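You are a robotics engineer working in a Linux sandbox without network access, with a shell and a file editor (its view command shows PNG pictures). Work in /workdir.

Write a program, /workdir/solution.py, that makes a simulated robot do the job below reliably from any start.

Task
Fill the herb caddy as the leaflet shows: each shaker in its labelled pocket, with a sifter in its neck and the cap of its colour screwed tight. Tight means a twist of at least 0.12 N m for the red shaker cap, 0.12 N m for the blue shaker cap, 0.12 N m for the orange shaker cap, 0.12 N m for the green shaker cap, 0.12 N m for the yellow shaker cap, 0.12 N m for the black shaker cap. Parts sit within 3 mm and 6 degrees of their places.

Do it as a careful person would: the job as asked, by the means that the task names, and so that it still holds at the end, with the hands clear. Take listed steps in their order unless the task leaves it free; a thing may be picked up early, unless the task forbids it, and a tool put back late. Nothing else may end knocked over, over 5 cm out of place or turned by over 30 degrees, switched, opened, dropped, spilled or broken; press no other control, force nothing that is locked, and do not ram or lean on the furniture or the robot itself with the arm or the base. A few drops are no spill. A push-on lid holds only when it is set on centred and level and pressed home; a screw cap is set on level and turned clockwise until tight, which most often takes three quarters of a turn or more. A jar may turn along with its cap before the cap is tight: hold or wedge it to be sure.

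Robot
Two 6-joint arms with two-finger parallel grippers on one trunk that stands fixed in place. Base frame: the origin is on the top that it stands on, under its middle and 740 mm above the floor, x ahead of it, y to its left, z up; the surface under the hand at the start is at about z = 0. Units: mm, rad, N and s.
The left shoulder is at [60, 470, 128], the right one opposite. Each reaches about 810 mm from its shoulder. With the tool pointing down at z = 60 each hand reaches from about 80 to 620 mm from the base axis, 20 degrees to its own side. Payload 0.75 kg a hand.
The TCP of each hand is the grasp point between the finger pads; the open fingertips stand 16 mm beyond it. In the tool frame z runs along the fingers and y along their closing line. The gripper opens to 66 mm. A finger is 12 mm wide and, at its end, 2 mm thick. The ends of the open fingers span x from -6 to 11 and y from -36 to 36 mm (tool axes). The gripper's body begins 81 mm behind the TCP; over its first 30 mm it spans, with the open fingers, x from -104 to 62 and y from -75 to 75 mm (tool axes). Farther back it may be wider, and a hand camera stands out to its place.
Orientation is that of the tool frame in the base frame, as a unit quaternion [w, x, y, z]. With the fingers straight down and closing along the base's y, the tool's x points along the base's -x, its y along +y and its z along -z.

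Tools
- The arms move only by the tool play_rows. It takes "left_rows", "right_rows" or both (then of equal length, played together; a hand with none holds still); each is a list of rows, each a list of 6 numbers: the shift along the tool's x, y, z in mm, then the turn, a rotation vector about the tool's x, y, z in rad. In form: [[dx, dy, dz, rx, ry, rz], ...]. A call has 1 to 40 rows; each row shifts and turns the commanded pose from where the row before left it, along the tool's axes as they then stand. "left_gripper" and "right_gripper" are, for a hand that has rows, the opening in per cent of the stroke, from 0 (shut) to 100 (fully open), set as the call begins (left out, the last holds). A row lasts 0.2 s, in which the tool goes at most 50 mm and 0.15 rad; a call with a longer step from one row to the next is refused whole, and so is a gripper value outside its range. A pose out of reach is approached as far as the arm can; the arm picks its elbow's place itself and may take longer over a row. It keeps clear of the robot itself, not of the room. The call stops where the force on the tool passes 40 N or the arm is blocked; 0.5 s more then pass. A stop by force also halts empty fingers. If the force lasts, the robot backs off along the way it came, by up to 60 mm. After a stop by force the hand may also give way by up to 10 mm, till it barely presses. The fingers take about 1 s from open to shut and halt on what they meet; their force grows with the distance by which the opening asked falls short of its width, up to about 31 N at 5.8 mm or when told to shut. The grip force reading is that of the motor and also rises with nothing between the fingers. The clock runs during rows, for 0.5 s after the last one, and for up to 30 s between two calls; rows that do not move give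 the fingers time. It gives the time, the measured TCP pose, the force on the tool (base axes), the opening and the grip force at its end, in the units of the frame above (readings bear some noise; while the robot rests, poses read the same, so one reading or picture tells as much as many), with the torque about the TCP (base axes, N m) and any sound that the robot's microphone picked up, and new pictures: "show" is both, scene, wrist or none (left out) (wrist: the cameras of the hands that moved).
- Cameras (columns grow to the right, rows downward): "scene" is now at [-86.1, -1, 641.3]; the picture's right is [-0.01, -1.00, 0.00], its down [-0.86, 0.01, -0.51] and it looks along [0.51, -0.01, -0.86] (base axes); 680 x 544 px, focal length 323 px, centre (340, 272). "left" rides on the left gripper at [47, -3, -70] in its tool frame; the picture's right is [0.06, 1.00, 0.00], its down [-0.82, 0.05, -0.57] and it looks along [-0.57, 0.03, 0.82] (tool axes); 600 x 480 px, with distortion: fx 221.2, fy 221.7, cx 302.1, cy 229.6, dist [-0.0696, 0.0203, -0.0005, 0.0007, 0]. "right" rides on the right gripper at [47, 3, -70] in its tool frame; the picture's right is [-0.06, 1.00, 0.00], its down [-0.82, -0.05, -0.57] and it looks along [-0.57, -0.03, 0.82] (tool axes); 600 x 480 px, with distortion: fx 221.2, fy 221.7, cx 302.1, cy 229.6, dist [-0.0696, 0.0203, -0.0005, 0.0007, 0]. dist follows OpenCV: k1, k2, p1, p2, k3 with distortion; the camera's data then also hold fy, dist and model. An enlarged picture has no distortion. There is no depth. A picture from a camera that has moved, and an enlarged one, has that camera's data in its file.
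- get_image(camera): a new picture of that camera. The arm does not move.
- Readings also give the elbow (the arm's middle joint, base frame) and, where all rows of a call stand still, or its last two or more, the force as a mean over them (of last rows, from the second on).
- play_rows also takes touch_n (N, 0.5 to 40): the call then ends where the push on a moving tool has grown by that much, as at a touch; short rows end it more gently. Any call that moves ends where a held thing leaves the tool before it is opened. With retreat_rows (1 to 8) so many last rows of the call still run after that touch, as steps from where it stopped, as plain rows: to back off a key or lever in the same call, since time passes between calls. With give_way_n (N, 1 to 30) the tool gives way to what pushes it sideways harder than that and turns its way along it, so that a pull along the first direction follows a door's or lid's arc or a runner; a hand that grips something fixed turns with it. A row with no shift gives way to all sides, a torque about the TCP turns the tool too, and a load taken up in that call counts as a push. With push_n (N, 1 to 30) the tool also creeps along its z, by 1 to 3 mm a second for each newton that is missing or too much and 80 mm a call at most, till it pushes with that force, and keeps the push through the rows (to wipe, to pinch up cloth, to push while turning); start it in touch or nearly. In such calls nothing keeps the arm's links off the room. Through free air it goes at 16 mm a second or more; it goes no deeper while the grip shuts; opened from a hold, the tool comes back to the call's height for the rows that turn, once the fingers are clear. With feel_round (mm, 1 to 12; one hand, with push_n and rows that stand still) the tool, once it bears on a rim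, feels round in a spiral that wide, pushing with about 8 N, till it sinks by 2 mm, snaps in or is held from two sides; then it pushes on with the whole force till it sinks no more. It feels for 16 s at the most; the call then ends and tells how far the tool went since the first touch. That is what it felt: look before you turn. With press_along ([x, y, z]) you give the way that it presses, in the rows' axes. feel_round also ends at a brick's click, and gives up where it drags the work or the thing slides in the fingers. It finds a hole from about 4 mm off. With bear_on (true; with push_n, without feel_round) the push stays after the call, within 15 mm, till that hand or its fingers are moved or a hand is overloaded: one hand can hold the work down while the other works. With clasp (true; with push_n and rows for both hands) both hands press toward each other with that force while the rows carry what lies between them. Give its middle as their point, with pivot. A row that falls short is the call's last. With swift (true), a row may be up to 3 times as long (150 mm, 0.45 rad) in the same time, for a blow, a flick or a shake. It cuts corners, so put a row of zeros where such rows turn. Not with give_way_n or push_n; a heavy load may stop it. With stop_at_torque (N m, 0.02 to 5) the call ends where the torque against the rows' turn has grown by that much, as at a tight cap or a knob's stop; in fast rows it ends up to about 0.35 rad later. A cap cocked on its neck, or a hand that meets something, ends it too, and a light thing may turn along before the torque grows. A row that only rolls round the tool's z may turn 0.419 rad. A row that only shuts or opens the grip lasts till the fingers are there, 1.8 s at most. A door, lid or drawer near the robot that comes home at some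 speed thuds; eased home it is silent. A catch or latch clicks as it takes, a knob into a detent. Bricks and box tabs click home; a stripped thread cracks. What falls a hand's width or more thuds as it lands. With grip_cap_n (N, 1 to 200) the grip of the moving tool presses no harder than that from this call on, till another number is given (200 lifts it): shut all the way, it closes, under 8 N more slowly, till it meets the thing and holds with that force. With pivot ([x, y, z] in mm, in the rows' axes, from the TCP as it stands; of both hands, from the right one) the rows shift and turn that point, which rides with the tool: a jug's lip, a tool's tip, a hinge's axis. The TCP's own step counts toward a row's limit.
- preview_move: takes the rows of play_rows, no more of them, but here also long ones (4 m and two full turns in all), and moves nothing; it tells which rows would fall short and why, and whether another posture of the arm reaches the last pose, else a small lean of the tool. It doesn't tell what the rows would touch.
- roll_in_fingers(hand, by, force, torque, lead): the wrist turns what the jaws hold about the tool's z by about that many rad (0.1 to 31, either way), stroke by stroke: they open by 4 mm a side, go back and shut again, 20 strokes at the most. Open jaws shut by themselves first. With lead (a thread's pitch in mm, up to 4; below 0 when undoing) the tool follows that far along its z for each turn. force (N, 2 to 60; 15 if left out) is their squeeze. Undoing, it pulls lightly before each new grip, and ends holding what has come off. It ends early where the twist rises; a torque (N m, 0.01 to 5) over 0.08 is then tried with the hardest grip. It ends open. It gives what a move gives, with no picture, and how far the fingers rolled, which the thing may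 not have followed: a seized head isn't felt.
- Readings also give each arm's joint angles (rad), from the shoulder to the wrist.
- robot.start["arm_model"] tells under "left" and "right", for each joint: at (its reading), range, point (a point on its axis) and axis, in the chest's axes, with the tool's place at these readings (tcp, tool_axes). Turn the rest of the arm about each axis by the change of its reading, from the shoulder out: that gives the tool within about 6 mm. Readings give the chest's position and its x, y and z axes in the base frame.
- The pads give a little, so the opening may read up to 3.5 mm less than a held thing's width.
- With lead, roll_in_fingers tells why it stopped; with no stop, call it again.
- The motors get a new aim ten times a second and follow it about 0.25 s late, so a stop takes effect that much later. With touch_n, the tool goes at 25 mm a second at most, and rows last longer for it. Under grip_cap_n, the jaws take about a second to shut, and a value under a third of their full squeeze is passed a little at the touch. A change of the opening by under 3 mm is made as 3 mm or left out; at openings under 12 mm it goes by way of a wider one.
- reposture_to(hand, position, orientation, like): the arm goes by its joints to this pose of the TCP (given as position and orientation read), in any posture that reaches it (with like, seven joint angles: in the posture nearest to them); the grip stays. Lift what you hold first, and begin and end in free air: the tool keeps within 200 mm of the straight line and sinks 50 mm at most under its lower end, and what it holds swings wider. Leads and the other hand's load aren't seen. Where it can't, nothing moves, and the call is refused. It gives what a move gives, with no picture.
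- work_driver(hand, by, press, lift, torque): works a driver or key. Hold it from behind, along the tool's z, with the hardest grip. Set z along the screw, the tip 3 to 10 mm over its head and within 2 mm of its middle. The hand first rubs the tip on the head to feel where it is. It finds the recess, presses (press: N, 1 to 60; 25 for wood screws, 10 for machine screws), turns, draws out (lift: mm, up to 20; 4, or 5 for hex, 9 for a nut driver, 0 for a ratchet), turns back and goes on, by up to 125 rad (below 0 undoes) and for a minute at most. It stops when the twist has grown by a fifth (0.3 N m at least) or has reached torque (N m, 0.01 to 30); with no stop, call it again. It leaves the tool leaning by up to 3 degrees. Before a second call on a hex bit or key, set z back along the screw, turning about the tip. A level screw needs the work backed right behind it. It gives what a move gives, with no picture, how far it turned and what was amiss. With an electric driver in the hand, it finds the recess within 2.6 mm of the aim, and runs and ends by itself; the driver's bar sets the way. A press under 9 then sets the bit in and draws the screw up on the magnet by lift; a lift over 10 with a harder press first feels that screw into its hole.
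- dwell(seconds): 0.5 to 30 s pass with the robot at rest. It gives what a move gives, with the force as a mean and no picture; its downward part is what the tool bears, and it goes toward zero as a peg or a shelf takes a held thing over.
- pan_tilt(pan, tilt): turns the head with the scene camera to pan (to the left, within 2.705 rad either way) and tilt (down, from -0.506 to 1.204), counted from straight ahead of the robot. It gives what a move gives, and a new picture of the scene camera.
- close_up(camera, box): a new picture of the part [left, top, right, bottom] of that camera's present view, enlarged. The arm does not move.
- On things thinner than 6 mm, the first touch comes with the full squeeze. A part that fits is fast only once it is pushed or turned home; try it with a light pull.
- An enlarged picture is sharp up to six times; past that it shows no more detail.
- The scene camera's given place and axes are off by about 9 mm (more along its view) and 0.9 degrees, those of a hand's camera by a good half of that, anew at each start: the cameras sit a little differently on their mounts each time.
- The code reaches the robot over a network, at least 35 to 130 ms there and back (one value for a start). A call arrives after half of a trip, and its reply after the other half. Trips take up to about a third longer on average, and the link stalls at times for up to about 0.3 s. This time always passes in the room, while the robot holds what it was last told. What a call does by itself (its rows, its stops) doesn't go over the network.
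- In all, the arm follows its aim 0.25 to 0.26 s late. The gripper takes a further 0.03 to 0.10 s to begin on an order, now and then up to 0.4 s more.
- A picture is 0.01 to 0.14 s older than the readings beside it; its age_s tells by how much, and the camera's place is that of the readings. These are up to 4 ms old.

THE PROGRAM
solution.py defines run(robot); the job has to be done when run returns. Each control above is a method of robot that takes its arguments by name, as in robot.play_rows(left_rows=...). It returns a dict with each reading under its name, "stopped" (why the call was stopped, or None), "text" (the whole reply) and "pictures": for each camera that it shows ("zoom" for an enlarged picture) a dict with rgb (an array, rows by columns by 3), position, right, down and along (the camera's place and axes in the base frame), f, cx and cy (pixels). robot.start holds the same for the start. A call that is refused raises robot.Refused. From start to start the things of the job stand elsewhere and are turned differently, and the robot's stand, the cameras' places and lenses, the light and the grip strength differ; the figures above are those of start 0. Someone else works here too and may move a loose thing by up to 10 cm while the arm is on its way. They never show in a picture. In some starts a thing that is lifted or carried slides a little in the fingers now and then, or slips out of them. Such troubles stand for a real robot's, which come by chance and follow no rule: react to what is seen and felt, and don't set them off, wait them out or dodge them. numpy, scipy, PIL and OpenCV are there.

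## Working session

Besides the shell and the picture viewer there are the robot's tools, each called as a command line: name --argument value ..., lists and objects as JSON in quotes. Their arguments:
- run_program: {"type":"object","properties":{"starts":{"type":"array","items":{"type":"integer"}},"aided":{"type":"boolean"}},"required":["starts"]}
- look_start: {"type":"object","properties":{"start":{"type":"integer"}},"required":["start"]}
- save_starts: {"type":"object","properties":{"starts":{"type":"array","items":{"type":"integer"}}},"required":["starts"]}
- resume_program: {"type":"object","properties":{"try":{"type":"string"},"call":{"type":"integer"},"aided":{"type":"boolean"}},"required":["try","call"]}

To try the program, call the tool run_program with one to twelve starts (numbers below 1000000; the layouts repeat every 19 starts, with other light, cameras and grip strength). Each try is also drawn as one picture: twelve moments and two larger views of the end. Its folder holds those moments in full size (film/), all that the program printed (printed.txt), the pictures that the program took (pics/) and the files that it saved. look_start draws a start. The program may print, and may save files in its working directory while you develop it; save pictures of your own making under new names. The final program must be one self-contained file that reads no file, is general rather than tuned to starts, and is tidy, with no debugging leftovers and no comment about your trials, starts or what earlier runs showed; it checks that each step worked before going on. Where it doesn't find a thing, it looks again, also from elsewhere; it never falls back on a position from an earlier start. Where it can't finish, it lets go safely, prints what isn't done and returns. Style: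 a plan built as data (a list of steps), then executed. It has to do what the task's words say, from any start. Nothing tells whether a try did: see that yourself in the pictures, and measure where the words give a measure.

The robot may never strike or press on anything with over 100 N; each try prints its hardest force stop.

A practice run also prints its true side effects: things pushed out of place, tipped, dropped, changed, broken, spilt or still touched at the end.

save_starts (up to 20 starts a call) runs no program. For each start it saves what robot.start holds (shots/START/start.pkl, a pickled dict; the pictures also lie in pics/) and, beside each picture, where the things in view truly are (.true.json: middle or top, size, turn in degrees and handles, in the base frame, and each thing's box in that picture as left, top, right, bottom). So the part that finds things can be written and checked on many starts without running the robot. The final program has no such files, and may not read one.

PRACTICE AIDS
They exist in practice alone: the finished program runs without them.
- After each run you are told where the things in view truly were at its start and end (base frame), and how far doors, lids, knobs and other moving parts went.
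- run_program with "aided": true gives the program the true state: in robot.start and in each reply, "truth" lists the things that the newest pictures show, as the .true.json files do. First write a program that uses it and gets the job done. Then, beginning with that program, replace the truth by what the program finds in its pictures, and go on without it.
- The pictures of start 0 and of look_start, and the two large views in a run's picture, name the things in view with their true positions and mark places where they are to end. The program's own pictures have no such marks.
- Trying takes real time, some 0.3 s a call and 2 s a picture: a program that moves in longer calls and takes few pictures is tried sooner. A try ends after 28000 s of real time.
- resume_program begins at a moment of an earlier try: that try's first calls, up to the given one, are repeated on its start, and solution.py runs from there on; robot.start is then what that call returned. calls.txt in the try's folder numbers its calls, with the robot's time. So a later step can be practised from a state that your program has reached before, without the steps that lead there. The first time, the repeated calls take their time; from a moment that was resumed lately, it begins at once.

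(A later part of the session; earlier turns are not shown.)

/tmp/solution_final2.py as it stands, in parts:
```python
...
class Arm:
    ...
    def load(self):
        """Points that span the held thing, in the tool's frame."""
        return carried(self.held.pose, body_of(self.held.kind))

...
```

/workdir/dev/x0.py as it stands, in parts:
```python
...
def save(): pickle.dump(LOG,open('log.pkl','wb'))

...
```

run_program --starts '[500,501,502,503,504,505,506,507,508,509,510,511]'

```text
start 500: the program ran to its end; ended at 1392 s after 984 calls; force stops 0; side effects: none; picture: runs/073_start500/film.png
truly, at the start (base frame, mm): bamboo herb caddy middle [352.0, -29.0, 17.0], turned 178.0 degrees; garlic shaker middle [431.0, 326.0, 41.0], turned -92.0 degrees; white sifter middle [285.0, 317.0, 11.0], turned -87.0 degrees; oregano shaker middle [435.0, 254.0, 41.0], turned -83.0 degrees; white sifter middle [289.0, 245.0, 11.0], turned -87.0 degrees; salt shaker middle [439.0, 182.0, 41.0], turned -79.0 degrees; white sifter middle [294.0, 173.0, 11.0], turned -87.0 degrees; chilli shaker middle [449.0, -226.0, 41.0], turned -93.0 degrees; white sifter middle [303.0, -232.0, 11.0], turned -88.0 degrees; pepper shaker middle [452.0, -298.0, 41.0], turned -84.0 degrees; white sifter middle [306.0, -303.0, 11.0], turned -88.0 degrees; seasoning shaker middle [454.0, -370.0, 41.0], turned -80.0 degrees; white sifter middle [288.0, -362.0, 11.0], turned 40.0 degrees; red shaker cap middle [358.0, 321.0, 15.0], turned -87.0 degrees; blue shaker cap middle [362.0, 249.0, 15.0], turned -87.0 degrees; orange shaker cap middle [367.0, 178.0, 15.0], turned -87.0 degrees
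truly, at the end (base frame, mm): bamboo herb caddy middle [331.0, -65.0, 17.0], turned 178.0 degrees; garlic shaker middle [409.0, -36.0, 49.0], turned 178.0 degrees; oregano shaker middle [406.0, -117.0, 49.0], turned 178.0 degrees; white sifter middle [334.0, -32.0, 87.0], turned -106.0 degrees; salt shaker middle [256.0, -30.0, 49.0], turned 88.0 degrees; chilli shaker middle [330.0, -114.0, 49.0], turned 178.0 degrees; pepper shaker middle [333.0, -32.0, 49.0], turned 178.0 degrees; seasoning shaker middle [254.0, -112.0, 49.0], turned -2.0 degrees; red shaker cap middle [330.0, -114.0, 86.0], turned -158.0 degrees; blue shaker cap middle [256.0, -30.0, 86.0], turned -139.0 degrees; orange shaker cap middle [254.0, -112.0, 86.0], turned -141.0 degrees; green shaker cap middle [406.0, -117.0, 86.0], turned -106.0 degrees; yellow shaker cap middle [409.0, -36.0, 86.0], turned -73.0 degrees; black shaker cap middle [333.0, -32.0, 86.0], turned -113.0 degrees; letter r block middle [344.0, 505.0, 13.0], turned -176.0 degrees; letter p block middle [282.0, 533.0, 13.0], turned -98.0 degrees
The caddy is filled.

start 501: the program ran to its end; ended at 1534 s after 984 calls; force stops 0; side effects: none; picture: runs/073_start501/film.png
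truly, at the start (base frame, mm): bamboo herb caddy middle [303.0, 30.0, 17.0], turned 170.0 degrees; garlic shaker middle [387.0, 385.0, 41.0], turned -90.0 degrees; white sifter middle [241.0, 373.0, 11.0], turned -85.0 degrees; oregano shaker middle [393.0, 313.0, 41.0], turned -81.0 degrees; white sifter middle [247.0, 301.0, 11.0], turned -85.0 degrees; salt shaker middle [399.0, 241.0, 41.0], turned -77.0 degrees; white sifter middle [253.0, 229.0, 11.0], turned -85.0 degrees; chilli shaker middle [394.0, -178.0, 41.0], turned -95.0 degrees; white sifter middle [248.0, -178.0, 11.0], turned -90.0 degrees; pepper shaker middle [394.0, -250.0, 41.0], turned -86.0 degrees; white sifter middle [175.0, -257.0, 7.0], turned 8.0 degrees; seasoning shaker middle [394.0, -322.0, 41.0], turned -82.0 degrees; white sifter middle [221.0, -324.0, 11.0], turned -134.0 degrees; red shaker cap middle [314.0, 379.0, 15.0], turned -85.0 degrees; blue shaker cap middle [320.0, 307.0, 15.0], turned -85.0 degrees; orange shaker cap middle [326.0, 235.0, 15.0], turned -85.0 degrees
truly, at the end (base frame, mm): bamboo herb caddy middle [303.0, 30.0, 17.0], turned 170.0 degrees; garlic shaker middle [384.0, 48.0, 49.0], turned -100.0 degrees; oregano shaker middle [370.0, -32.0, 49.0], turned 169.0 degrees; salt shaker middle [234.0, 75.0, 49.0], turned 80.0 degrees; chilli shaker middle [294.0, -20.0, 49.0], turned 170.0 degrees; pepper shaker middle [309.0, 61.0, 49.0], turned -100.0 degrees; seasoning shaker middle [220.0, -5.0, 49.0], turned -10.0 degrees; red shaker cap middle [294.0, -20.0, 86.0], turned -139.0 degrees; blue shaker cap middle [234.0, 75.0, 86.0], turned -152.0 degrees; orange shaker cap middle [220.0, -5.0, 86.0], turned -127.0 degrees; green shaker cap middle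 [370.0, -32.0, 86.0], turned -98.0 degrees; yellow shaker cap middle [384.0, 48.0, 86.0], turned -58.0 degrees; black shaker cap middle [309.0, 61.0, 86.0], turned -74.0 degrees; first steel tray middle [319.0, 307.0, 6.0], turned -85.0 degrees; letter r block middle [294.0, 555.0, 13.0], turned -176.0 degrees; second steel tray middle [320.0, -250.0, 6.0], turned -90.0 degrees
stand the black shaker in its pocket: the part has slipped from the fingers
The caddy is filled.

start 502: the program ran to its end; ended at 1309 s after 897 calls; force stops 0; side effects: none; picture: runs/073_start502/film.png
truly, at the start (base frame, mm): bamboo herb caddy middle [294.0, 54.0, 17.0], turned 86.0 degrees; garlic shaker middle [388.0, 394.0, 41.0], turned -94.0 degrees; white sifter middle [242.0, 392.0, 11.0], turned -89.0 degrees; oregano shaker middle [390.0, 322.0, 41.0], turned -85.0 degrees; white sifter middle [244.0, 320.0, 11.0], turned -89.0 degrees; salt shaker middle [391.0, 250.0, 41.0], turned -81.0 degrees; white sifter middle [245.0, 248.0, 11.0], turned -89.0 degrees; chilli shaker middle [394.0, -178.0, 41.0], turned -95.0 degrees; white sifter middle [248.0, -178.0, 11.0], turned -90.0 degrees; pepper shaker middle [394.0, -250.0, 41.0], turned -86.0 degrees; white sifter middle [163.0, -232.0, 7.0], turned -20.0 degrees; seasoning shaker middle [394.0, -322.0, 41.0], turned -82.0 degrees; white sifter middle [93.0, -306.0, 7.0], turned -126.0 degrees; red shaker cap middle [315.0, 393.0, 15.0], turned -89.0 degrees; blue shaker cap middle [317.0, 321.0, 15.0], turned -89.0 degrees; orange shaker cap middle [318.0, 249.0, 15.0], turned -89.0 degrees
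truly, at the end (base frame, mm): bamboo herb caddy middle [294.0, 54.0, 17.0], turned 86.0 degrees; garlic shaker middle [321.0, -24.0, 49.0], turned 176.0 degrees; oregano shaker middle [239.0, -18.0, 49.0], turned -94.0 degrees; salt shaker middle [331.0, 128.0, 49.0], turned -4.0 degrees; chilli shaker middle [244.0, 57.0, 49.0], turned -94.0 degrees; pepper shaker middle [326.0, 51.0, 49.0], turned -4.0 degrees; seasoning shaker middle [249.0, 132.0, 49.0], turned 86.0 degrees; white sifter middle [321.0, -24.0, 87.0], turned 118.0 degrees; red shaker cap middle [244.0, 57.0, 86.0], turned -143.0 degrees; blue shaker cap middle [331.0, 128.0, 86.0], turned -179.0 degrees; orange shaker cap middle [249.0, 132.0, 86.0], turned -138.0 degrees; green shaker cap middle [239.0, -18.0, 86.0], turned -72.0 degrees; yellow shaker cap middle [321.0, -24.0, 86.0], turned -99.0 degrees; black shaker cap middle [326.0, 51.0, 86.0], turned 9.0 degrees; first steel tray middle [316.0, 321.0, 6.0], turned -89.0 degrees; letter r block middle [294.0, 555.0, 13.0], turned -176.0 degrees
The caddy is filled.

start 503: the program ran to its end; ended at 1381 s after 938 calls; force stops 0; side effects: none; picture: runs/073_start503/film.png
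truly, at the start (base frame, mm): bamboo herb caddy middle [323.0, -7.0, 17.0], turned 180.0 degrees; garlic shaker middle [405.0, 384.0, 41.0], turned -95.0 degrees; white sifter middle [259.0, 385.0, 11.0], turned -90.0 degrees; oregano shaker middle [405.0, 312.0, 41.0], turned -86.0 degrees; white sifter middle [259.0, 313.0, 11.0], turned -90.0 degrees; salt shaker middle [405.0, 240.0, 41.0], turned -82.0 degrees; white sifter middle [259.0, 241.0, 11.0], turned -90.0 degrees; chilli shaker middle [394.0, -178.0, 41.0], turned -95.0 degrees; white sifter middle [248.0, -178.0, 11.0], turned -90.0 degrees; pepper shaker middle [394.0, -250.0, 41.0], turned -86.0 degrees; white sifter middle [255.0, -313.0, 11.0], turned -167.0 degrees; seasoning shaker middle [394.0, -322.0, 41.0], turned -82.0 degrees; white sifter middle [97.0, -298.0, 7.0], turned 28.0 degrees; red shaker cap middle [332.0, 384.0, 15.0], turned -90.0 degrees; blue shaker cap middle [332.0, 312.0, 15.0], turned -90.0 degrees; orange shaker cap middle [332.0, 240.0, 15.0], turned -90.0 degrees
truly, at the end (base frame, mm): bamboo herb caddy middle [315.0, 2.0, 17.0], turned 179.0 degrees; garlic shaker middle [391.0, 32.0, 49.0], turned -91.0 degrees; oregano shaker middle [389.0, -50.0, 49.0], turned 178.0 degrees; salt shaker middle [240.0, 36.0, 49.0], turned 88.0 degrees; chilli shaker middle [314.0, -48.0, 49.0], turned 179.0 degrees; pepper shaker middle [315.0, 34.0, 49.0], turned 89.0 degrees; seasoning shaker middle [237.0, -46.0, 49.0], turned -1.0 degrees; red shaker cap middle [314.0, -48.0, 86.0], turned 164.0 degrees; blue shaker cap middle [240.0, 36.0, 86.0], turned -157.0 degrees; orange shaker cap middle [237.0, -46.0, 86.0], turned -134.0 degrees; green shaker cap middle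 [389.0, -50.0, 86.0], turned -110.0 degrees; yellow shaker cap middle [391.0, 32.0, 86.0], turned 53.0 degrees; black shaker cap middle [315.0, 34.0, 86.0], turned 97.0 degrees; first steel tray middle [331.0, 312.0, 6.0], turned -90.0 degrees; letter r block middle [294.0, 555.0, 13.0], turned -176.0 degrees; second steel tray middle [320.0, -250.0, 6.0], turned -90.0 degrees
The caddy is filled.

start 504: the program ran to its end; ended at 950 s after 390 calls; force stops 0; side effects: none; picture: runs/073_start504/film.png
truly, at the start (base frame, mm): bamboo herb caddy middle [298.0, 36.0, 17.0], turned -7.0 degrees; garlic shaker middle [395.0, 361.0, 41.0], turned -96.0 degrees; white sifter middle [249.0, 363.0, 11.0], turned -91.0 degrees; oregano shaker middle [393.0, 289.0, 41.0], turned -87.0 degrees; white sifter middle [247.0, 291.0, 11.0], turned -91.0 degrees; salt shaker middle [392.0, 217.0, 41.0], turned -83.0 degrees; white sifter middle [246.0, 219.0, 11.0], turned -91.0 degrees; chilli shaker middle [400.0, -167.0, 41.0], turned -94.0 degrees; white sifter middle [254.0, -170.0, 11.0], turned -89.0 degrees; pepper shaker middle [402.0, -239.0, 41.0], turned -85.0 degrees; white sifter middle [118.0, -243.0, 7.0], turned 15.0 degrees; seasoning shaker middle [403.0, -311.0, 41.0], turned -81.0 degrees; white sifter middle [170.0, -346.0, 7.0], turned 83.0 degrees; red shaker cap middle [322.0, 362.0, 15.0], turned -91.0 degrees; blue shaker cap middle [320.0, 290.0, 15.0], turned -91.0 degrees; orange shaker cap middle [319.0, 218.0, 15.0], turned -91.0 degrees
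truly, at the end (base frame, mm): bamboo herb caddy middle [291.0, 28.0, 17.0], turned -6.0 degrees; garlic shaker middle [395.0, 361.0, 41.0], turned -96.0 degrees; white sifter middle [249.0, 363.0, 11.0], turned -91.0 degrees; oregano shaker middle [393.0, 289.0, 41.0], turned -87.0 degrees; white sifter middle [247.0, 291.0, 11.0], turned -91.0 degrees; salt shaker middle [392.0, 217.0, 41.0], turned -83.0 degrees; white sifter middle [246.0, 219.0, 11.0], turned -91.0 degrees; chilli shaker middle [400.0, -167.0, 41.0], turned -94.0 degrees; white sifter middle [254.0, -170.0, 11.0], turned -89.0 degrees; pepper shaker middle [402.0, -239.0, 41.0], turned -85.0 degrees; white sifter middle [118.0, -243.0, 7.0], turned 15.0 degrees; seasoning shaker middle [39.0, -114.0, 37.0], turned -91.0 degrees; white sifter middle [170.0, -346.0, 7.0], turned 83.0 degrees; red shaker cap middle [322.0, 362.0, 15.0], turned -91.0 degrees; blue shaker cap middle [320.0, 290.0, 15.0], turned -91.0 degrees; orange shaker cap middle [319.0, 218.0, 15.0], turned -91.0 degrees
stand the orange shaker in its pocket: the part is not where it was
stand the orange shaker in its pocket: the fingers did not close on the shaker
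stand the orange shaker in its pocket: the part is not where it was
stand the orange shaker in its pocket: no shaker is to be found
stand the orange shaker in its pocket: no shaker is to be found
stand the orange shaker in its pocket: no shaker is to be found
stand the orange shaker in its pocket: no shaker is to be found
Not done: stand the orange shaker in its pocket; stand the red shaker in its pocket; stand the green shaker in its pocket; stand the blue shaker in its pocket; stand the black shaker in its pocket; stand the yellow shaker in its pocket; put a sifter in the orange shaker; put a sifter in the red shaker; put a sifter in the green shaker; put a sifter in the blue shaker; put a sifter in the black shaker; put a sifter in the yellow shaker; screw the orange cap tight; screw the red cap tight; screw the green cap tight; screw the blue cap tight; screw the black cap tight; screw the yellow cap tight

start 505: the program ran to its end; ended at 1431 s after 961 calls; force stops 0; side effects: none; picture: runs/073_start505/film.png
truly, at the start (base frame, mm): bamboo herb caddy middle [348.0, 35.0, 17.0], turned -78.0 degrees; garlic shaker middle [398.0, 382.0, 41.0], turned -98.0 degrees; white sifter middle [253.0, 390.0, 11.0], turned -93.0 degrees; oregano shaker middle [394.0, 310.0, 41.0], turned -89.0 degrees; white sifter middle [249.0, 318.0, 11.0], turned -93.0 degrees; salt shaker middle [391.0, 238.0, 41.0], turned -85.0 degrees; white sifter middle [245.0, 246.0, 11.0], turned -93.0 degrees; chilli shaker middle [394.0, -178.0, 41.0], turned -95.0 degrees; white sifter middle [248.0, -178.0, 11.0], turned -90.0 degrees; pepper shaker middle [394.0, -250.0, 41.0], turned -86.0 degrees; white sifter middle [109.0, -254.0, 7.0], turned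 106.0 degrees; seasoning shaker middle [394.0, -322.0, 41.0], turned -82.0 degrees; white sifter middle [213.0, -328.0, 11.0], turned -175.0 degrees; red shaker cap middle [325.0, 386.0, 15.0], turned -93.0 degrees; blue shaker cap middle [322.0, 314.0, 15.0], turned -93.0 degrees; orange shaker cap middle [318.0, 242.0, 15.0], turned -93.0 degrees
truly, at the end (base frame, mm): bamboo herb caddy middle [344.0, 24.0, 17.0], turned -78.0 degrees; garlic shaker middle [297.0, 91.0, 49.0], turned 12.0 degrees; oregano shaker middle [377.0, 108.0, 49.0], turned 102.0 degrees; salt shaker middle [330.0, -58.0, 49.0], turned -78.0 degrees; chilli shaker middle [393.0, 35.0, 49.0], turned -78.0 degrees; pepper shaker middle [313.0, 17.0, 49.0], turned 12.0 degrees; seasoning shaker middle [409.0, -40.0, 49.0], turned 102.0 degrees; red shaker cap middle [393.0, 35.0, 86.0], turned -111.0 degrees; blue shaker cap middle [330.0, -58.0, 86.0], turned -159.0 degrees; orange shaker cap middle [409.0, -40.0, 86.0], turned -170.0 degrees; green shaker cap middle [377.0, 108.0, 86.0], turned -52.0 degrees; yellow shaker cap middle [297.0, 91.0, 86.0], turned -70.0 degrees; black shaker cap middle [313.0, 17.0, 86.0], turned -80.0 degrees; first steel tray middle [321.0, 314.0, 6.0], turned -93.0 degrees; letter r block middle [294.0, 555.0, 13.0], turned -176.0 degrees; second steel tray middle [320.0, -250.0, 6.0], turned -90.0 degrees
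The caddy is filled.

start 506: the program ran to its end; ended at 1536 s after 1034 calls; force stops 0; side effects: none; picture: runs/073_start506/film.png
truly, at the start (base frame, mm): bamboo herb caddy middle [335.0, -14.0, 17.0], turned 28.0 degrees; garlic shaker middle [444.0, 342.0, 41.0], turned -95.0 degrees; white sifter middle [298.0, 342.0, 11.0], turned -90.0 degrees; oregano shaker middle [444.0, 270.0, 41.0], turned -86.0 degrees; white sifter middle [298.0, 270.0, 11.0], turned -90.0 degrees; salt shaker middle [444.0, 198.0, 41.0], turned -82.0 degrees; white sifter middle [298.0, 198.0, 11.0], turned -90.0 degrees; chilli shaker middle [448.0, -230.0, 41.0], turned -96.0 degrees; white sifter middle [302.0, -226.0, 11.0], turned -91.0 degrees; pepper shaker middle [447.0, -302.0, 41.0], turned -87.0 degrees; white sifter middle [272.0, -276.0, 11.0], turned 179.0 degrees; seasoning shaker middle [445.0, -374.0, 41.0], turned -83.0 degrees; white sifter middle [164.0, -288.0, 7.0], turned 176.0 degrees; red shaker cap middle [371.0, 342.0, 15.0], turned -90.0 degrees; blue shaker cap middle [371.0, 270.0, 15.0], turned -90.0 degrees; orange shaker cap middle [371.0, 198.0, 15.0], turned -90.0 degrees
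truly, at the end (base frame, mm): bamboo herb caddy middle [307.0, -42.0, 17.0], turned 27.0 degrees; garlic shaker middle [254.0, -105.0, 49.0], turned 27.0 degrees; white sifter middle [254.0, -105.0, 87.0], turned -16.0 degrees; oregano shaker middle [218.0, -32.0, 49.0], turned -153.0 degrees; white sifter middle [323.0, -70.0, 87.0], turned 89.0 degrees; salt shaker middle [389.0, -35.0, 49.0], turned -153.0 degrees; chilli shaker middle [284.0, 3.0, 49.0], turned -153.0 degrees; pepper shaker middle [323.0, -71.0, 49.0], turned 117.0 degrees; white sifter middle [217.0, -32.0, 87.0], turned -35.0 degrees; seasoning shaker middle [353.0, 37.0, 49.0], turned 27.0 degrees; white sifter middle [390.0, -35.0, 87.0], turned 108.0 degrees; red shaker cap middle [284.0, 3.0, 86.0], turned -140.0 degrees; blue shaker cap middle [389.0, -35.0, 86.0], turned 146.0 degrees; orange shaker cap middle [353.0, 37.0, 86.0], turned -145.0 degrees; green shaker cap middle [218.0, -32.0, 86.0], turned -85.0 degrees; yellow shaker cap middle [254.0, -105.0, 86.0], turned -75.0 degrees
stand the black shaker in its pocket: the part has slipped from the fingers
The caddy is filled.

start 507: the program ran to its end; ended at 1554 s after 1063 calls; force stops 0; side effects: none; picture: runs/073_start507/film.png
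truly, at the start (base frame, mm): bamboo herb caddy middle [355.0, 20.0, 17.0], turned -95.0 degrees; garlic shaker middle [395.0, 395.0, 41.0], turned -97.0 degrees; white sifter middle [249.0, 401.0, 11.0], turned -92.0 degrees; oregano shaker middle [392.0, 324.0, 41.0], turned -88.0 degrees; white sifter middle [246.0, 329.0, 11.0], turned -92.0 degrees; salt shaker middle [389.0, 252.0, 41.0], turned -84.0 degrees; white sifter middle [243.0, 257.0, 11.0], turned -92.0 degrees; chilli shaker middle [394.0, -178.0, 41.0], turned -95.0 degrees; white sifter middle [248.0, -178.0, 11.0], turned -90.0 degrees; pepper shaker middle [394.0, -250.0, 41.0], turned -86.0 degrees; white sifter middle [219.0, -333.0, 11.0], turned 59.0 degrees; seasoning shaker middle [394.0, -322.0, 41.0], turned -82.0 degrees; white sifter middle [139.0, -258.0, 7.0], turned -145.0 degrees; red shaker cap middle [322.0, 398.0, 15.0], turned -92.0 degrees; blue shaker cap middle [319.0, 326.0, 15.0], turned -92.0 degrees; orange shaker cap middle [316.0, 254.0, 15.0], turned -92.0 degrees
truly, at the end (base frame, mm): bamboo herb caddy middle [348.0, 31.0, 17.0], turned -95.0 degrees; garlic shaker middle [322.0, 109.0, 49.0], turned -4.0 degrees; oregano shaker middle [403.0, 102.0, 49.0], turned 85.0 degrees; salt shaker middle [310.0, -42.0, 49.0], turned -95.0 degrees; chilli shaker middle [397.0, 26.0, 49.0], turned -95.0 degrees; pepper shaker middle [315.0, 34.0, 49.0], turned -4.0 degrees; seasoning shaker middle [391.0, -48.0, 49.0], turned 175.0 degrees; red shaker cap middle [397.0, 26.0, 86.0], turned 156.0 degrees; blue shaker cap middle [310.0, -42.0, 86.0], turned 153.0 degrees; orange shaker cap middle [391.0, -48.0, 86.0], turned 171.0 degrees; green shaker cap middle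 [403.0, 102.0, 86.0], turned -17.0 degrees; yellow shaker cap middle [322.0, 109.0, 86.0], turned -56.0 degrees; black shaker cap middle [315.0, 34.0, 86.0], turned -56.0 degrees; first steel tray middle [318.0, 326.0, 6.0], turned -92.0 degrees; letter r block middle [294.0, 555.0, 13.0], turned -176.0 degrees; second steel tray middle [320.0, -250.0, 6.0], turned -90.0 degrees
The caddy is filled.

start 508: the program ran to its end; ended at 1399 s after 936 calls; force stops 0; side effects: none; picture: runs/073_start508/film.png
truly, at the start (base frame, mm): bamboo herb caddy middle [292.0, 27.0, 17.0], turned -66.0 degrees; garlic shaker middle [394.0, 392.0, 41.0], turned -95.0 degrees; white sifter middle [248.0, 392.0, 11.0], turned -90.0 degrees; oregano shaker middle [394.0, 320.0, 41.0], turned -86.0 degrees; white sifter middle [248.0, 320.0, 11.0], turned -90.0 degrees; salt shaker middle [394.0, 248.0, 41.0], turned -82.0 degrees; white sifter middle [248.0, 248.0, 11.0], turned -90.0 degrees; chilli shaker middle [394.0, -178.0, 41.0], turned -95.0 degrees; white sifter middle [248.0, -178.0, 11.0], turned -90.0 degrees; pepper shaker middle [394.0, -250.0, 41.0], turned -86.0 degrees; white sifter middle [170.0, -339.0, 7.0], turned 5.0 degrees; seasoning shaker middle [394.0, -322.0, 41.0], turned -82.0 degrees; white sifter middle [256.0, -342.0, 11.0], turned 165.0 degrees; red shaker cap middle [321.0, 392.0, 15.0], turned -90.0 degrees; blue shaker cap middle [321.0, 320.0, 15.0], turned -90.0 degrees; orange shaker cap middle [321.0, 248.0, 15.0], turned -90.0 degrees
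truly, at the end (base frame, mm): bamboo herb caddy middle [292.0, 27.0, 17.0], turned -66.0 degrees; garlic shaker middle [232.0, 82.0, 49.0], turned -156.0 degrees; oregano shaker middle [307.0, 117.0, 49.0], turned -67.0 degrees; salt shaker middle [294.0, -56.0, 49.0], turned -66.0 degrees; chilli shaker middle [337.0, 47.0, 49.0], turned -66.0 degrees; pepper shaker middle [263.0, 14.0, 49.0], turned 24.0 degrees; seasoning shaker middle [369.0, -22.0, 49.0], turned -156.0 degrees; red shaker cap middle [337.0, 47.0, 86.0], turned -127.0 degrees; blue shaker cap middle [294.0, -56.0, 86.0], turned 129.0 degrees; orange shaker cap middle [369.0, -22.0, 86.0], turned -161.0 degrees; green shaker cap middle [307.0, 117.0, 86.0], turned 27.0 degrees; yellow shaker cap middle [232.0, 82.0, 86.0], turned 34.0 degrees; black shaker cap middle [263.0, 14.0, 86.0], turned -86.0 degrees; first steel tray middle [320.0, 320.0, 6.0], turned -90.0 degrees; letter r block middle [294.0, 555.0, 13.0], turned -176.0 degrees; second steel tray middle [320.0, -250.0, 6.0], turned -90.0 degrees
The caddy is filled.

start 509: the program ran to its end; ended at 1476 s after 974 calls; force stops 0; side effects: none; picture: runs/073_start509/film.png
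truly, at the start (base frame, mm): bamboo herb caddy middle [375.0, 2.0, 17.0], turned -90.0 degrees; garlic shaker middle [429.0, 354.0, 41.0], turned -91.0 degrees; white sifter middle [283.0, 344.0, 11.0], turned -86.0 degrees; oregano shaker middle [433.0, 282.0, 41.0], turned -82.0 degrees; white sifter middle [288.0, 273.0, 11.0], turned -86.0 degrees; salt shaker middle [438.0, 210.0, 41.0], turned -78.0 degrees; white sifter middle [292.0, 201.0, 11.0], turned -86.0 degrees; chilli shaker middle [455.0, -230.0, 41.0], turned -94.0 degrees; white sifter middle [309.0, -232.0, 11.0], turned -89.0 degrees; pepper shaker middle [456.0, -302.0, 41.0], turned -85.0 degrees; white sifter middle [157.0, -315.0, 7.0], turned 150.0 degrees; seasoning shaker middle [456.0, -374.0, 41.0], turned -81.0 degrees; white sifter middle [286.0, -403.0, 11.0], turned -117.0 degrees; red shaker cap middle [356.0, 349.0, 15.0], turned -86.0 degrees; blue shaker cap middle [360.0, 277.0, 15.0], turned -86.0 degrees; orange shaker cap middle [365.0, 205.0, 15.0], turned -86.0 degrees
truly, at the end (base frame, mm): bamboo herb caddy middle [353.0, -29.0, 17.0], turned -91.0 degrees; garlic shaker middle [322.0, 47.0, 49.0], turned 89.0 degrees; oregano shaker middle [404.0, 46.0, 49.0], turned 89.0 degrees; salt shaker middle [321.0, -105.0, 49.0], turned 89.0 degrees; chilli shaker middle [403.0, -30.0, 49.0], turned -91.0 degrees; pepper shaker middle [322.0, -28.0, 49.0], turned -91.0 degrees; seasoning shaker middle [403.0, -106.0, 49.0], turned 89.0 degrees; red shaker cap middle [403.0, -30.0, 86.0], turned -128.0 degrees; blue shaker cap middle [321.0, -105.0, 86.0], turned -140.0 degrees; orange shaker cap middle [403.0, -106.0, 86.0], turned 160.0 degrees; green shaker cap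 middle [404.0, 46.0, 86.0], turned -53.0 degrees; yellow shaker cap middle [322.0, 47.0, 86.0], turned -45.0 degrees; black shaker cap middle [322.0, -28.0, 86.0], turned -98.0 degrees; letter r block middle [344.0, 505.0, 13.0], turned -176.0 degrees; letter p block middle [282.0, 533.0, 13.0], turned -98.0 degrees; second steel tray middle [382.0, -303.0, 6.0], turned -89.0 degrees
put a sifter in the green shaker: the part has gone from under the hand
The caddy is filled.

start 510: the program ran to its end; ended at 1625 s after 1058 calls; force stops 0; side effects: none; picture: runs/073_start510/film.png
truly, at the start (base frame, mm): bamboo herb caddy middle [385.0, 29.0, 17.0], turned -101.0 degrees; garlic shaker middle [452.0, 396.0, 41.0], turned -98.0 degrees; white sifter middle [306.0, 403.0, 11.0], turned -93.0 degrees; oregano shaker middle [448.0, 324.0, 41.0], turned -89.0 degrees; white sifter middle [302.0, 331.0, 11.0], turned -93.0 degrees; salt shaker middle [445.0, 252.0, 41.0], turned -85.0 degrees; white sifter middle [299.0, 260.0, 11.0], turned -93.0 degrees; chilli shaker middle [453.0, -169.0, 41.0], turned -95.0 degrees; white sifter middle [307.0, -169.0, 11.0], turned -90.0 degrees; pepper shaker middle [453.0, -241.0, 41.0], turned -86.0 degrees; white sifter middle [199.0, -240.0, 7.0], turned -3.0 degrees; seasoning shaker middle [453.0, -313.0, 41.0], turned -82.0 degrees; white sifter middle [93.0, -243.0, 7.0], turned 10.0 degrees; red shaker cap middle [379.0, 400.0, 15.0], turned -93.0 degrees; blue shaker cap middle [375.0, 328.0, 15.0], turned -93.0 degrees; orange shaker cap middle [372.0, 256.0, 15.0], turned -93.0 degrees
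truly, at the end (base frame, mm): bamboo herb caddy middle [361.0, 55.0, 17.0], turned -100.0 degrees; garlic shaker middle [344.0, 135.0, 49.0], turned 79.0 degrees; oregano shaker middle [423.0, 120.0, 49.0], turned 80.0 degrees; salt shaker middle [315.0, -14.0, 49.0], turned 170.0 degrees; chilli shaker middle [411.0, 46.0, 49.0], turned 170.0 degrees; pepper shaker middle [329.0, 62.0, 49.0], turned 169.0 degrees; seasoning shaker middle [396.0, -28.0, 49.0], turned 169.0 degrees; red shaker cap middle [411.0, 46.0, 86.0], turned -87.0 degrees; blue shaker cap middle [315.0, -14.0, 86.0], turned 172.0 degrees; orange shaker cap middle [396.0, -28.0, 86.0], turned -156.0 degrees; green shaker cap middle [423.0, 120.0, 86.0], turned -19.0 degrees; yellow shaker cap middle [344.0, 135.0, 86.0], turned 61.0 degrees; black shaker cap middle [329.0, 62.0, 86.0], turned -48.0 degrees; first steel tray middle [374.0, 328.0, 6.0], turned -93.0 degrees; letter r block middle [344.0, 555.0, 13.0], turned -176.0 degrees; letter p block middle [282.0, 583.0, 13.0], turned -98.0 degrees
stand the red shaker in its pocket: the part has slipped from the fingers
The caddy is filled.

start 511: the program ran to its end; ended at 1435 s after 979 calls; force stops 0; side effects: none; picture: runs/073_start511/film.png
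truly, at the start (base frame, mm): bamboo herb caddy middle [373.0, -39.0, 17.0], turned -88.0 degrees; garlic shaker middle [424.0, 329.0, 41.0], turned -89.0 degrees; white sifter middle [279.0, 315.0, 11.0], turned -84.0 degrees; oregano shaker middle [431.0, 258.0, 41.0], turned -80.0 degrees; white sifter middle [286.0, 243.0, 11.0], turned -84.0 degrees; salt shaker middle [438.0, 186.0, 41.0], turned -76.0 degrees; white sifter middle [293.0, 172.0, 11.0], turned -84.0 degrees; chilli shaker middle [444.0, -228.0, 41.0], turned -95.0 degrees; white sifter middle [298.0, -228.0, 11.0], turned -90.0 degrees; pepper shaker middle [444.0, -300.0, 41.0], turned -86.0 degrees; white sifter middle [221.0, -300.0, 7.0], turned -123.0 degrees; seasoning shaker middle [444.0, -372.0, 41.0], turned -82.0 degrees; white sifter middle [93.0, -280.0, 7.0], turned -75.0 degrees; red shaker cap middle [351.0, 322.0, 15.0], turned -84.0 degrees; blue shaker cap middle [358.0, 250.0, 15.0], turned -84.0 degrees; orange shaker cap middle [366.0, 179.0, 15.0], turned -84.0 degrees
truly, at the end (base frame, mm): bamboo herb caddy middle [352.0, -38.0, 17.0], turned -88.0 degrees; garlic shaker middle [317.0, 36.0, 49.0], turned 92.0 degrees; oregano shaker middle [399.0, 40.0, 49.0], turned 93.0 degrees; salt shaker middle [323.0, -115.0, 49.0], turned 2.0 degrees; chilli shaker middle [402.0, -36.0, 49.0], turned -87.0 degrees; pepper shaker middle [320.0, -39.0, 49.0], turned -88.0 degrees; seasoning shaker middle [405.0, -112.0, 49.0], turned 92.0 degrees; red shaker cap middle [402.0, -36.0, 86.0], turned -96.0 degrees; blue shaker cap middle [323.0, -115.0, 86.0], turned -105.0 degrees; orange shaker cap middle [405.0, -112.0, 86.0], turned 177.0 degrees; green shaker cap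 middle [399.0, 40.0, 86.0], turned -14.0 degrees; yellow shaker cap middle [317.0, 36.0, 86.0], turned -2.0 degrees; black shaker cap middle [320.0, -39.0, 86.0], turned -94.0 degrees; letter r block middle [344.0, 505.0, 13.0], turned -176.0 degrees; letter p block middle [282.0, 533.0, 13.0], turned -98.0 degrees; second steel tray middle [370.0, -300.0, 6.0], turned -90.0 degrees
The caddy is filled.
```

```bash
cd /workdir; cmp solution.py /tmp/solution_final2.py && echo same; ls runs/073_start504; ls runs/073_start504/pics | grep png | tr '\n' ' '; sed -n 55,200p runs/073_start504/calls.txt | tr '\n' ';'
```

```text
same
calls.txt
film
film.png
pics
printed.txt
solution.py
000_left.png 000_right.png 000_scene.png 006_scene.png 007_zoom.png 008_zoom.png 009_zoom.png 013_right.png 017_right.png 021_right.png 024_right.png 029_right.png 032_right.png 036_right.png 040_right.png 046_left.png 050_left.png 054_left.png 057_left.png 062_left.png 065_left.png 069_left.png 073_left.png 079_zoom.png 086_left.png 088_left.png 102_left.png 108_zoom.png 110_zoom.png 116_zoom.png 122_zoom.png 133_zoom.png 144_scene.png 145_zoom.png 146_zoom.png 147_zoom.png 151_zoom.png 155_zoom.png 160_zoom.png 164_zoom.png 166_zoom.png 168_zoom.png 181_scene.png 182_zoom.png 183_zoom.png 184_zoom.png 188_zoom.png 193_zoom.png 197_zoom.png 200_zoom.png 210_scene.png 211_zoom.png 212_zoom.png 213_zoom.png 217_zoom.png 222_zoom.png 228_zoom.png 231_zoom.png 234_zoom.png 237_zoom.png 240_zoom.png 246_zoom.png 249_zoom.png 252_zoom.png 256_zoom.png 259_zoom.png 262_zoom.png 271_scene.png 272_zoom.png 273_zoom.png 274_zoom.png 278_zoom.png 283_zoom.png 289_zoom.png 292_zoom.png 295_zoom.png 298_zoom.png 301_zoom.png 307_zoom.png 310_zoom.png 313_zoom.png 316_zoom.png 319_zoom.png 329_scene.png 330_zoom.png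 331_zoom.png 332_zoom.png 335_zoom.png 341_zoom.png 346_zoom.png 350_zoom.png 353_zoom.png 356_zoom.png 359_zoom.png 364_zoom.png 367_zoom.png 371_zoom.png 374_zoom.png 377_zoom.png 386_scene.png 387_zoom.png 388_zoom.png 389_zoom.png 392_zoom.png 398_zoom.png 403_zoom.png 406_zoom.png 409_zoom.png 412_zoom.png 415_zoom.png 420_zoom.png 423_zoom.png 427_zoom.png 430_zoom.png 433_zoom.png 55 114.3 s get_image;56 115.4 s reposture_to;57 118.2 s play_rows;58 118.3 s get_image;59 119.5 s reposture_to;60 126.7 s play_rows;61 127.5 s reposture_to;62 129.9 s play_rows;63 130.0 s close_up;64 136.8 s reposture_to;65 139.6 s play_rows;66 140.4 s reposture_to;67 144.4 s play_rows;68 144.4 s get_image;69 145.9 s play_rows;70 146.0 s get_image;71 147.6 s play_rows;72 148.6 s play_rows;73 149.6 s play_rows;74 150.6 s play_rows;75 151.6 s play_rows;76 152.5 s play_rows;77 153.5 s play_rows;78 154.5 s play_rows;79 155.5 s play_rows;80 156.5 s play_rows;81 157.4 s play_rows;82 159.2 s play_rows;83 159.3 s get_image;84 160.2 s reposture_to;85 164.8 s play_rows;86 165.6 s reposture_to;87 169.2 s play_rows;88 169.2 s close_up;89 170.3 s play_rows;90 170.4 s close_up;91 172.3 s play_rows;92 173.9 s play_rows;93 175.1 s play_rows;94 175.9 s reposture_to;95 176.0 s close_up;96 178.5 s play_rows;97 181.3 s play_rows;98 184.1 s play_rows;99 186.7 s play_rows;100 186.8 s close_up;101 188.6 s play_rows;102 190.2 s play_rows;103 191.2 s play_rows;104 192.1 s play_rows;105 193.7 s play_rows;106 194.5 s reposture_to;107 198.5 s play_rows;108 199.3 s reposture_to;109 204.6 s play_rows;110 204.7 s close_up;111 205.7 s play_rows;112 207.1 s play_rows;113 208.1 s play_rows;114 209.1 s play_rows;115 210.5 s play_rows;116 211.4 s play_rows;117 212.2 s reposture_to;118 217.8 s play_rows;119 217.9 s get_image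;120 218.1 s close_up;121 218.6 s close_up;122 218.7 s close_up;123 249.5 s reposture_to;124 251.3 s play_rows;125 251.4 s close_up;126 258.6 s reposture_to;127 263.9 s play_rows;128 263.9 s close_up;129 265.4 s reposture_to;130 272.1 s play_rows;131 272.9 s reposture_to;132 276.2 s play_rows;133 276.3 s close_up;134 289.6 s reposture_to;135 292.0 s play_rows;136 292.1 s close_up;137 296.1 s play_rows;138 296.2 s close_up;139 300.5 s play_rows;140 300.5 s close_up;141 301.6 s play_rows;142 303.6 s play_rows;143 305.2 s play_rows;144 306.1 s play_rows;145 308.0 s play_rows;146 308.9 s play_rows;147 309.9 s play_rows;148 311.3 s play_rows;149 312.9 s play_rows;150 313.7 s reposture_to;151 317.5 s play_rows;152 317.6 s get_image;153 317.6 s close_up;154 318.2 s close_up;155 318.3 s close_up;156 349.1 s reposture_to;157 350.9 s play_rows;158 350.9 s close_up;159 359.1 s reposture_to;160 361.2 s play_rows;161 362.1 s reposture_to;162 365.4 s play_rows;163 365.5 s close_up;164 378.4 s reposture_to;165 380.8 s play_rows;166 380.9 s close_up;167 386.9 s reposture_to;168 393.7 s play_rows;169 393.8 s close_up;170 400.1 s play_rows;171 401.5 s play_rows;172 402.5 s play_rows;173 403.4 s play_rows;174 405.3 s play_rows;175 406.2 s play_rows;176 407.0 s reposture_to;177 414.0 s play_rows;178 414.1 s get_image;179 414.2 s close_up;180 414.6 s close_up;181 414.8 s close_up;182 445.5 s reposture_to;183 447.4 s play_rows;184 447.5 s close_up;185 454.1 s reposture_to;186 456.1 s play_rows;187 456.9 s reposture_to;188 460.3 s play_rows;189 460.4 s close_up;190 473.6 s reposture_to;191 477.0 s play_rows;192 477.8 s reposture_to;193 480.8 s play_rows;194 480.9 s close_up;195 481.7 s reposture_to;196 483.9 s play_rows;197 484.0 s close_up;198 487.4 s reposture_to;199 489.4 s play_rows;200 489.5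 s close_up;
```

View /workdir/runs/073_start504/film.png

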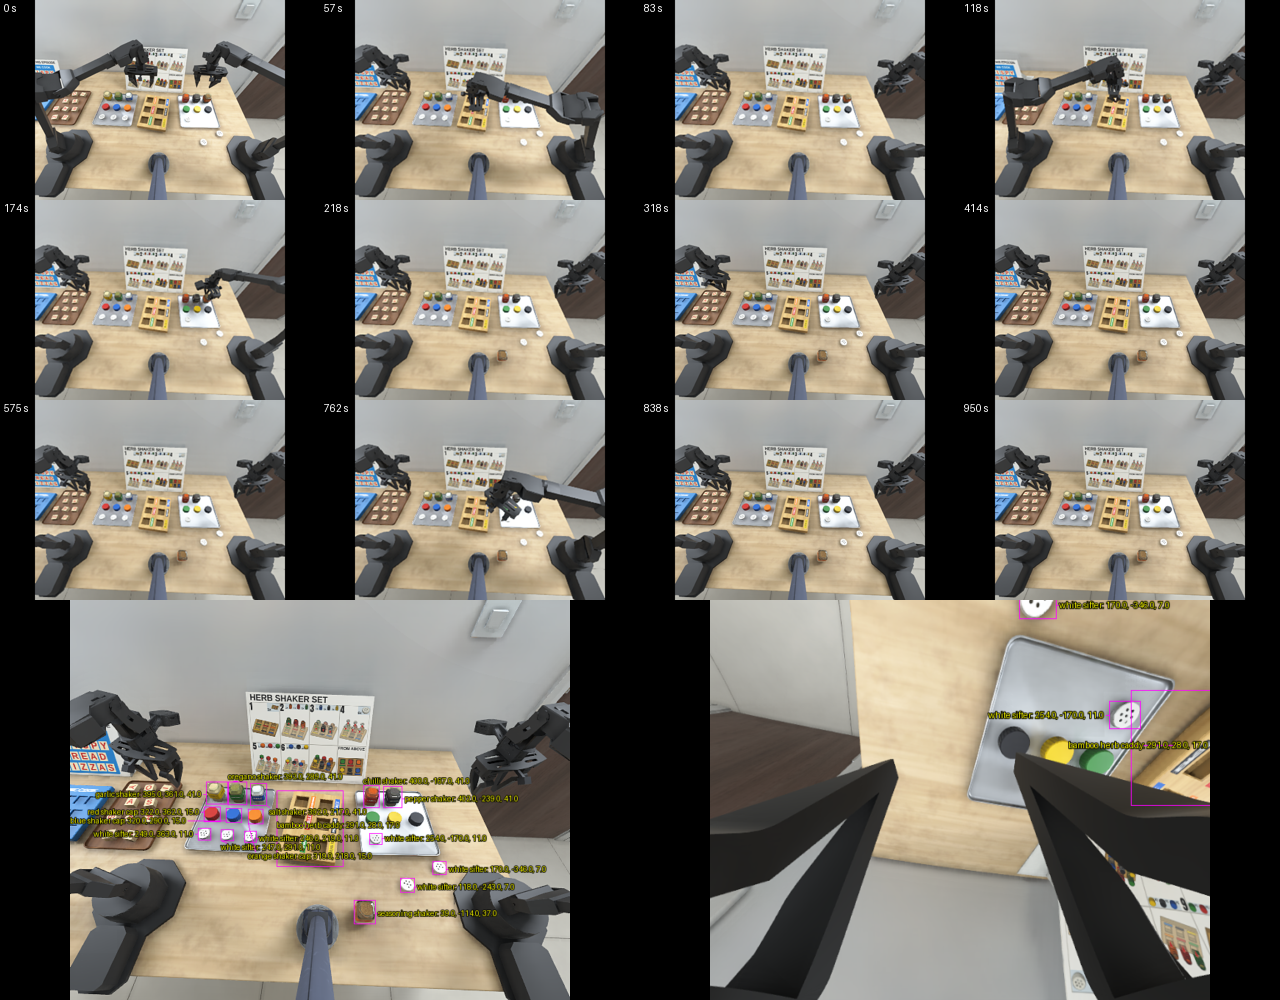

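```bash
cd /workdir && python3 - <<'P'
from PIL import Image, ImageDraw
import json
names='116_zoom 122_zoom 133_zoom 145_zoom 147_zoom 151_zoom 155_zoom 160_zoom 164_zoom 166_zoom 168_zoom 197_zoom'.split()
W,H=420,340
M=Image.new('RGB',(4*W,3*H))
for i,n in enumerate(names):
    im=Image.open(f'runs/073_start504/pics/{n}.png').convert('RGB'); im.thumbnail((W,H)); ImageDraw.Draw(im).text((4,4),n,fill=(255,0,0)); M.paste(im,(i%4*W,i//4*H))
    try:
        j=json.load(open(f'runs/073_start504/pics/{n}.json')); print(n,{k:j[k] for k in j if k in('position','along')})
    except Exception as e: print(n,e)
M.save('/tmp/m504.png')
P
```

```text
116_zoom {'position': [411.1, -355.2, 146.8], 'along': [-0.0859, 0.5412, -0.8365]}
122_zoom {'position': [126.3, -134.8, 152.8], 'along': [0.035, 0.5481, -0.8357]}
133_zoom {'position': [121.4, -38.0, 194.7], 'along': [0.0459, -0.5982, -0.8001]}
145_zoom {'position': [-78.5, 3.0, 649.5], 'along': [0.5974, 0.0215, -0.8016]}
147_zoom {'position': [-78.5, 3.0, 649.5], 'along': [0.5974, 0.0215, -0.8016]}
151_zoom {'position': [300.3, -347.8, 203.0], 'along': [0.4125, 0.3641, -0.8351]}
155_zoom {'position': [573.4, -130.3, 213.2], 'along': [-0.4246, 0.1291, -0.8962]}
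160_zoom {'position': [256.2, 99.3, 290.0], 'along': [0.3002, -0.4715, -0.8292]}
164_zoom {'position': [356.4, 93.2, 202.1], 'along': [0.0087, -0.5608, -0.8279]}
166_zoom {'position': [370.5, 99.9, 202.7], 'along': [-0.0179, -0.5627, -0.8265]}
168_zoom {'position': [373.5, 103.7, 181.1], 'along': [-0.0273, -0.5603, -0.8278]}
197_zoom {'position': [365.6, 65.6, 202.3], 'along': [-0.0316, -0.5615, -0.8269]}
```

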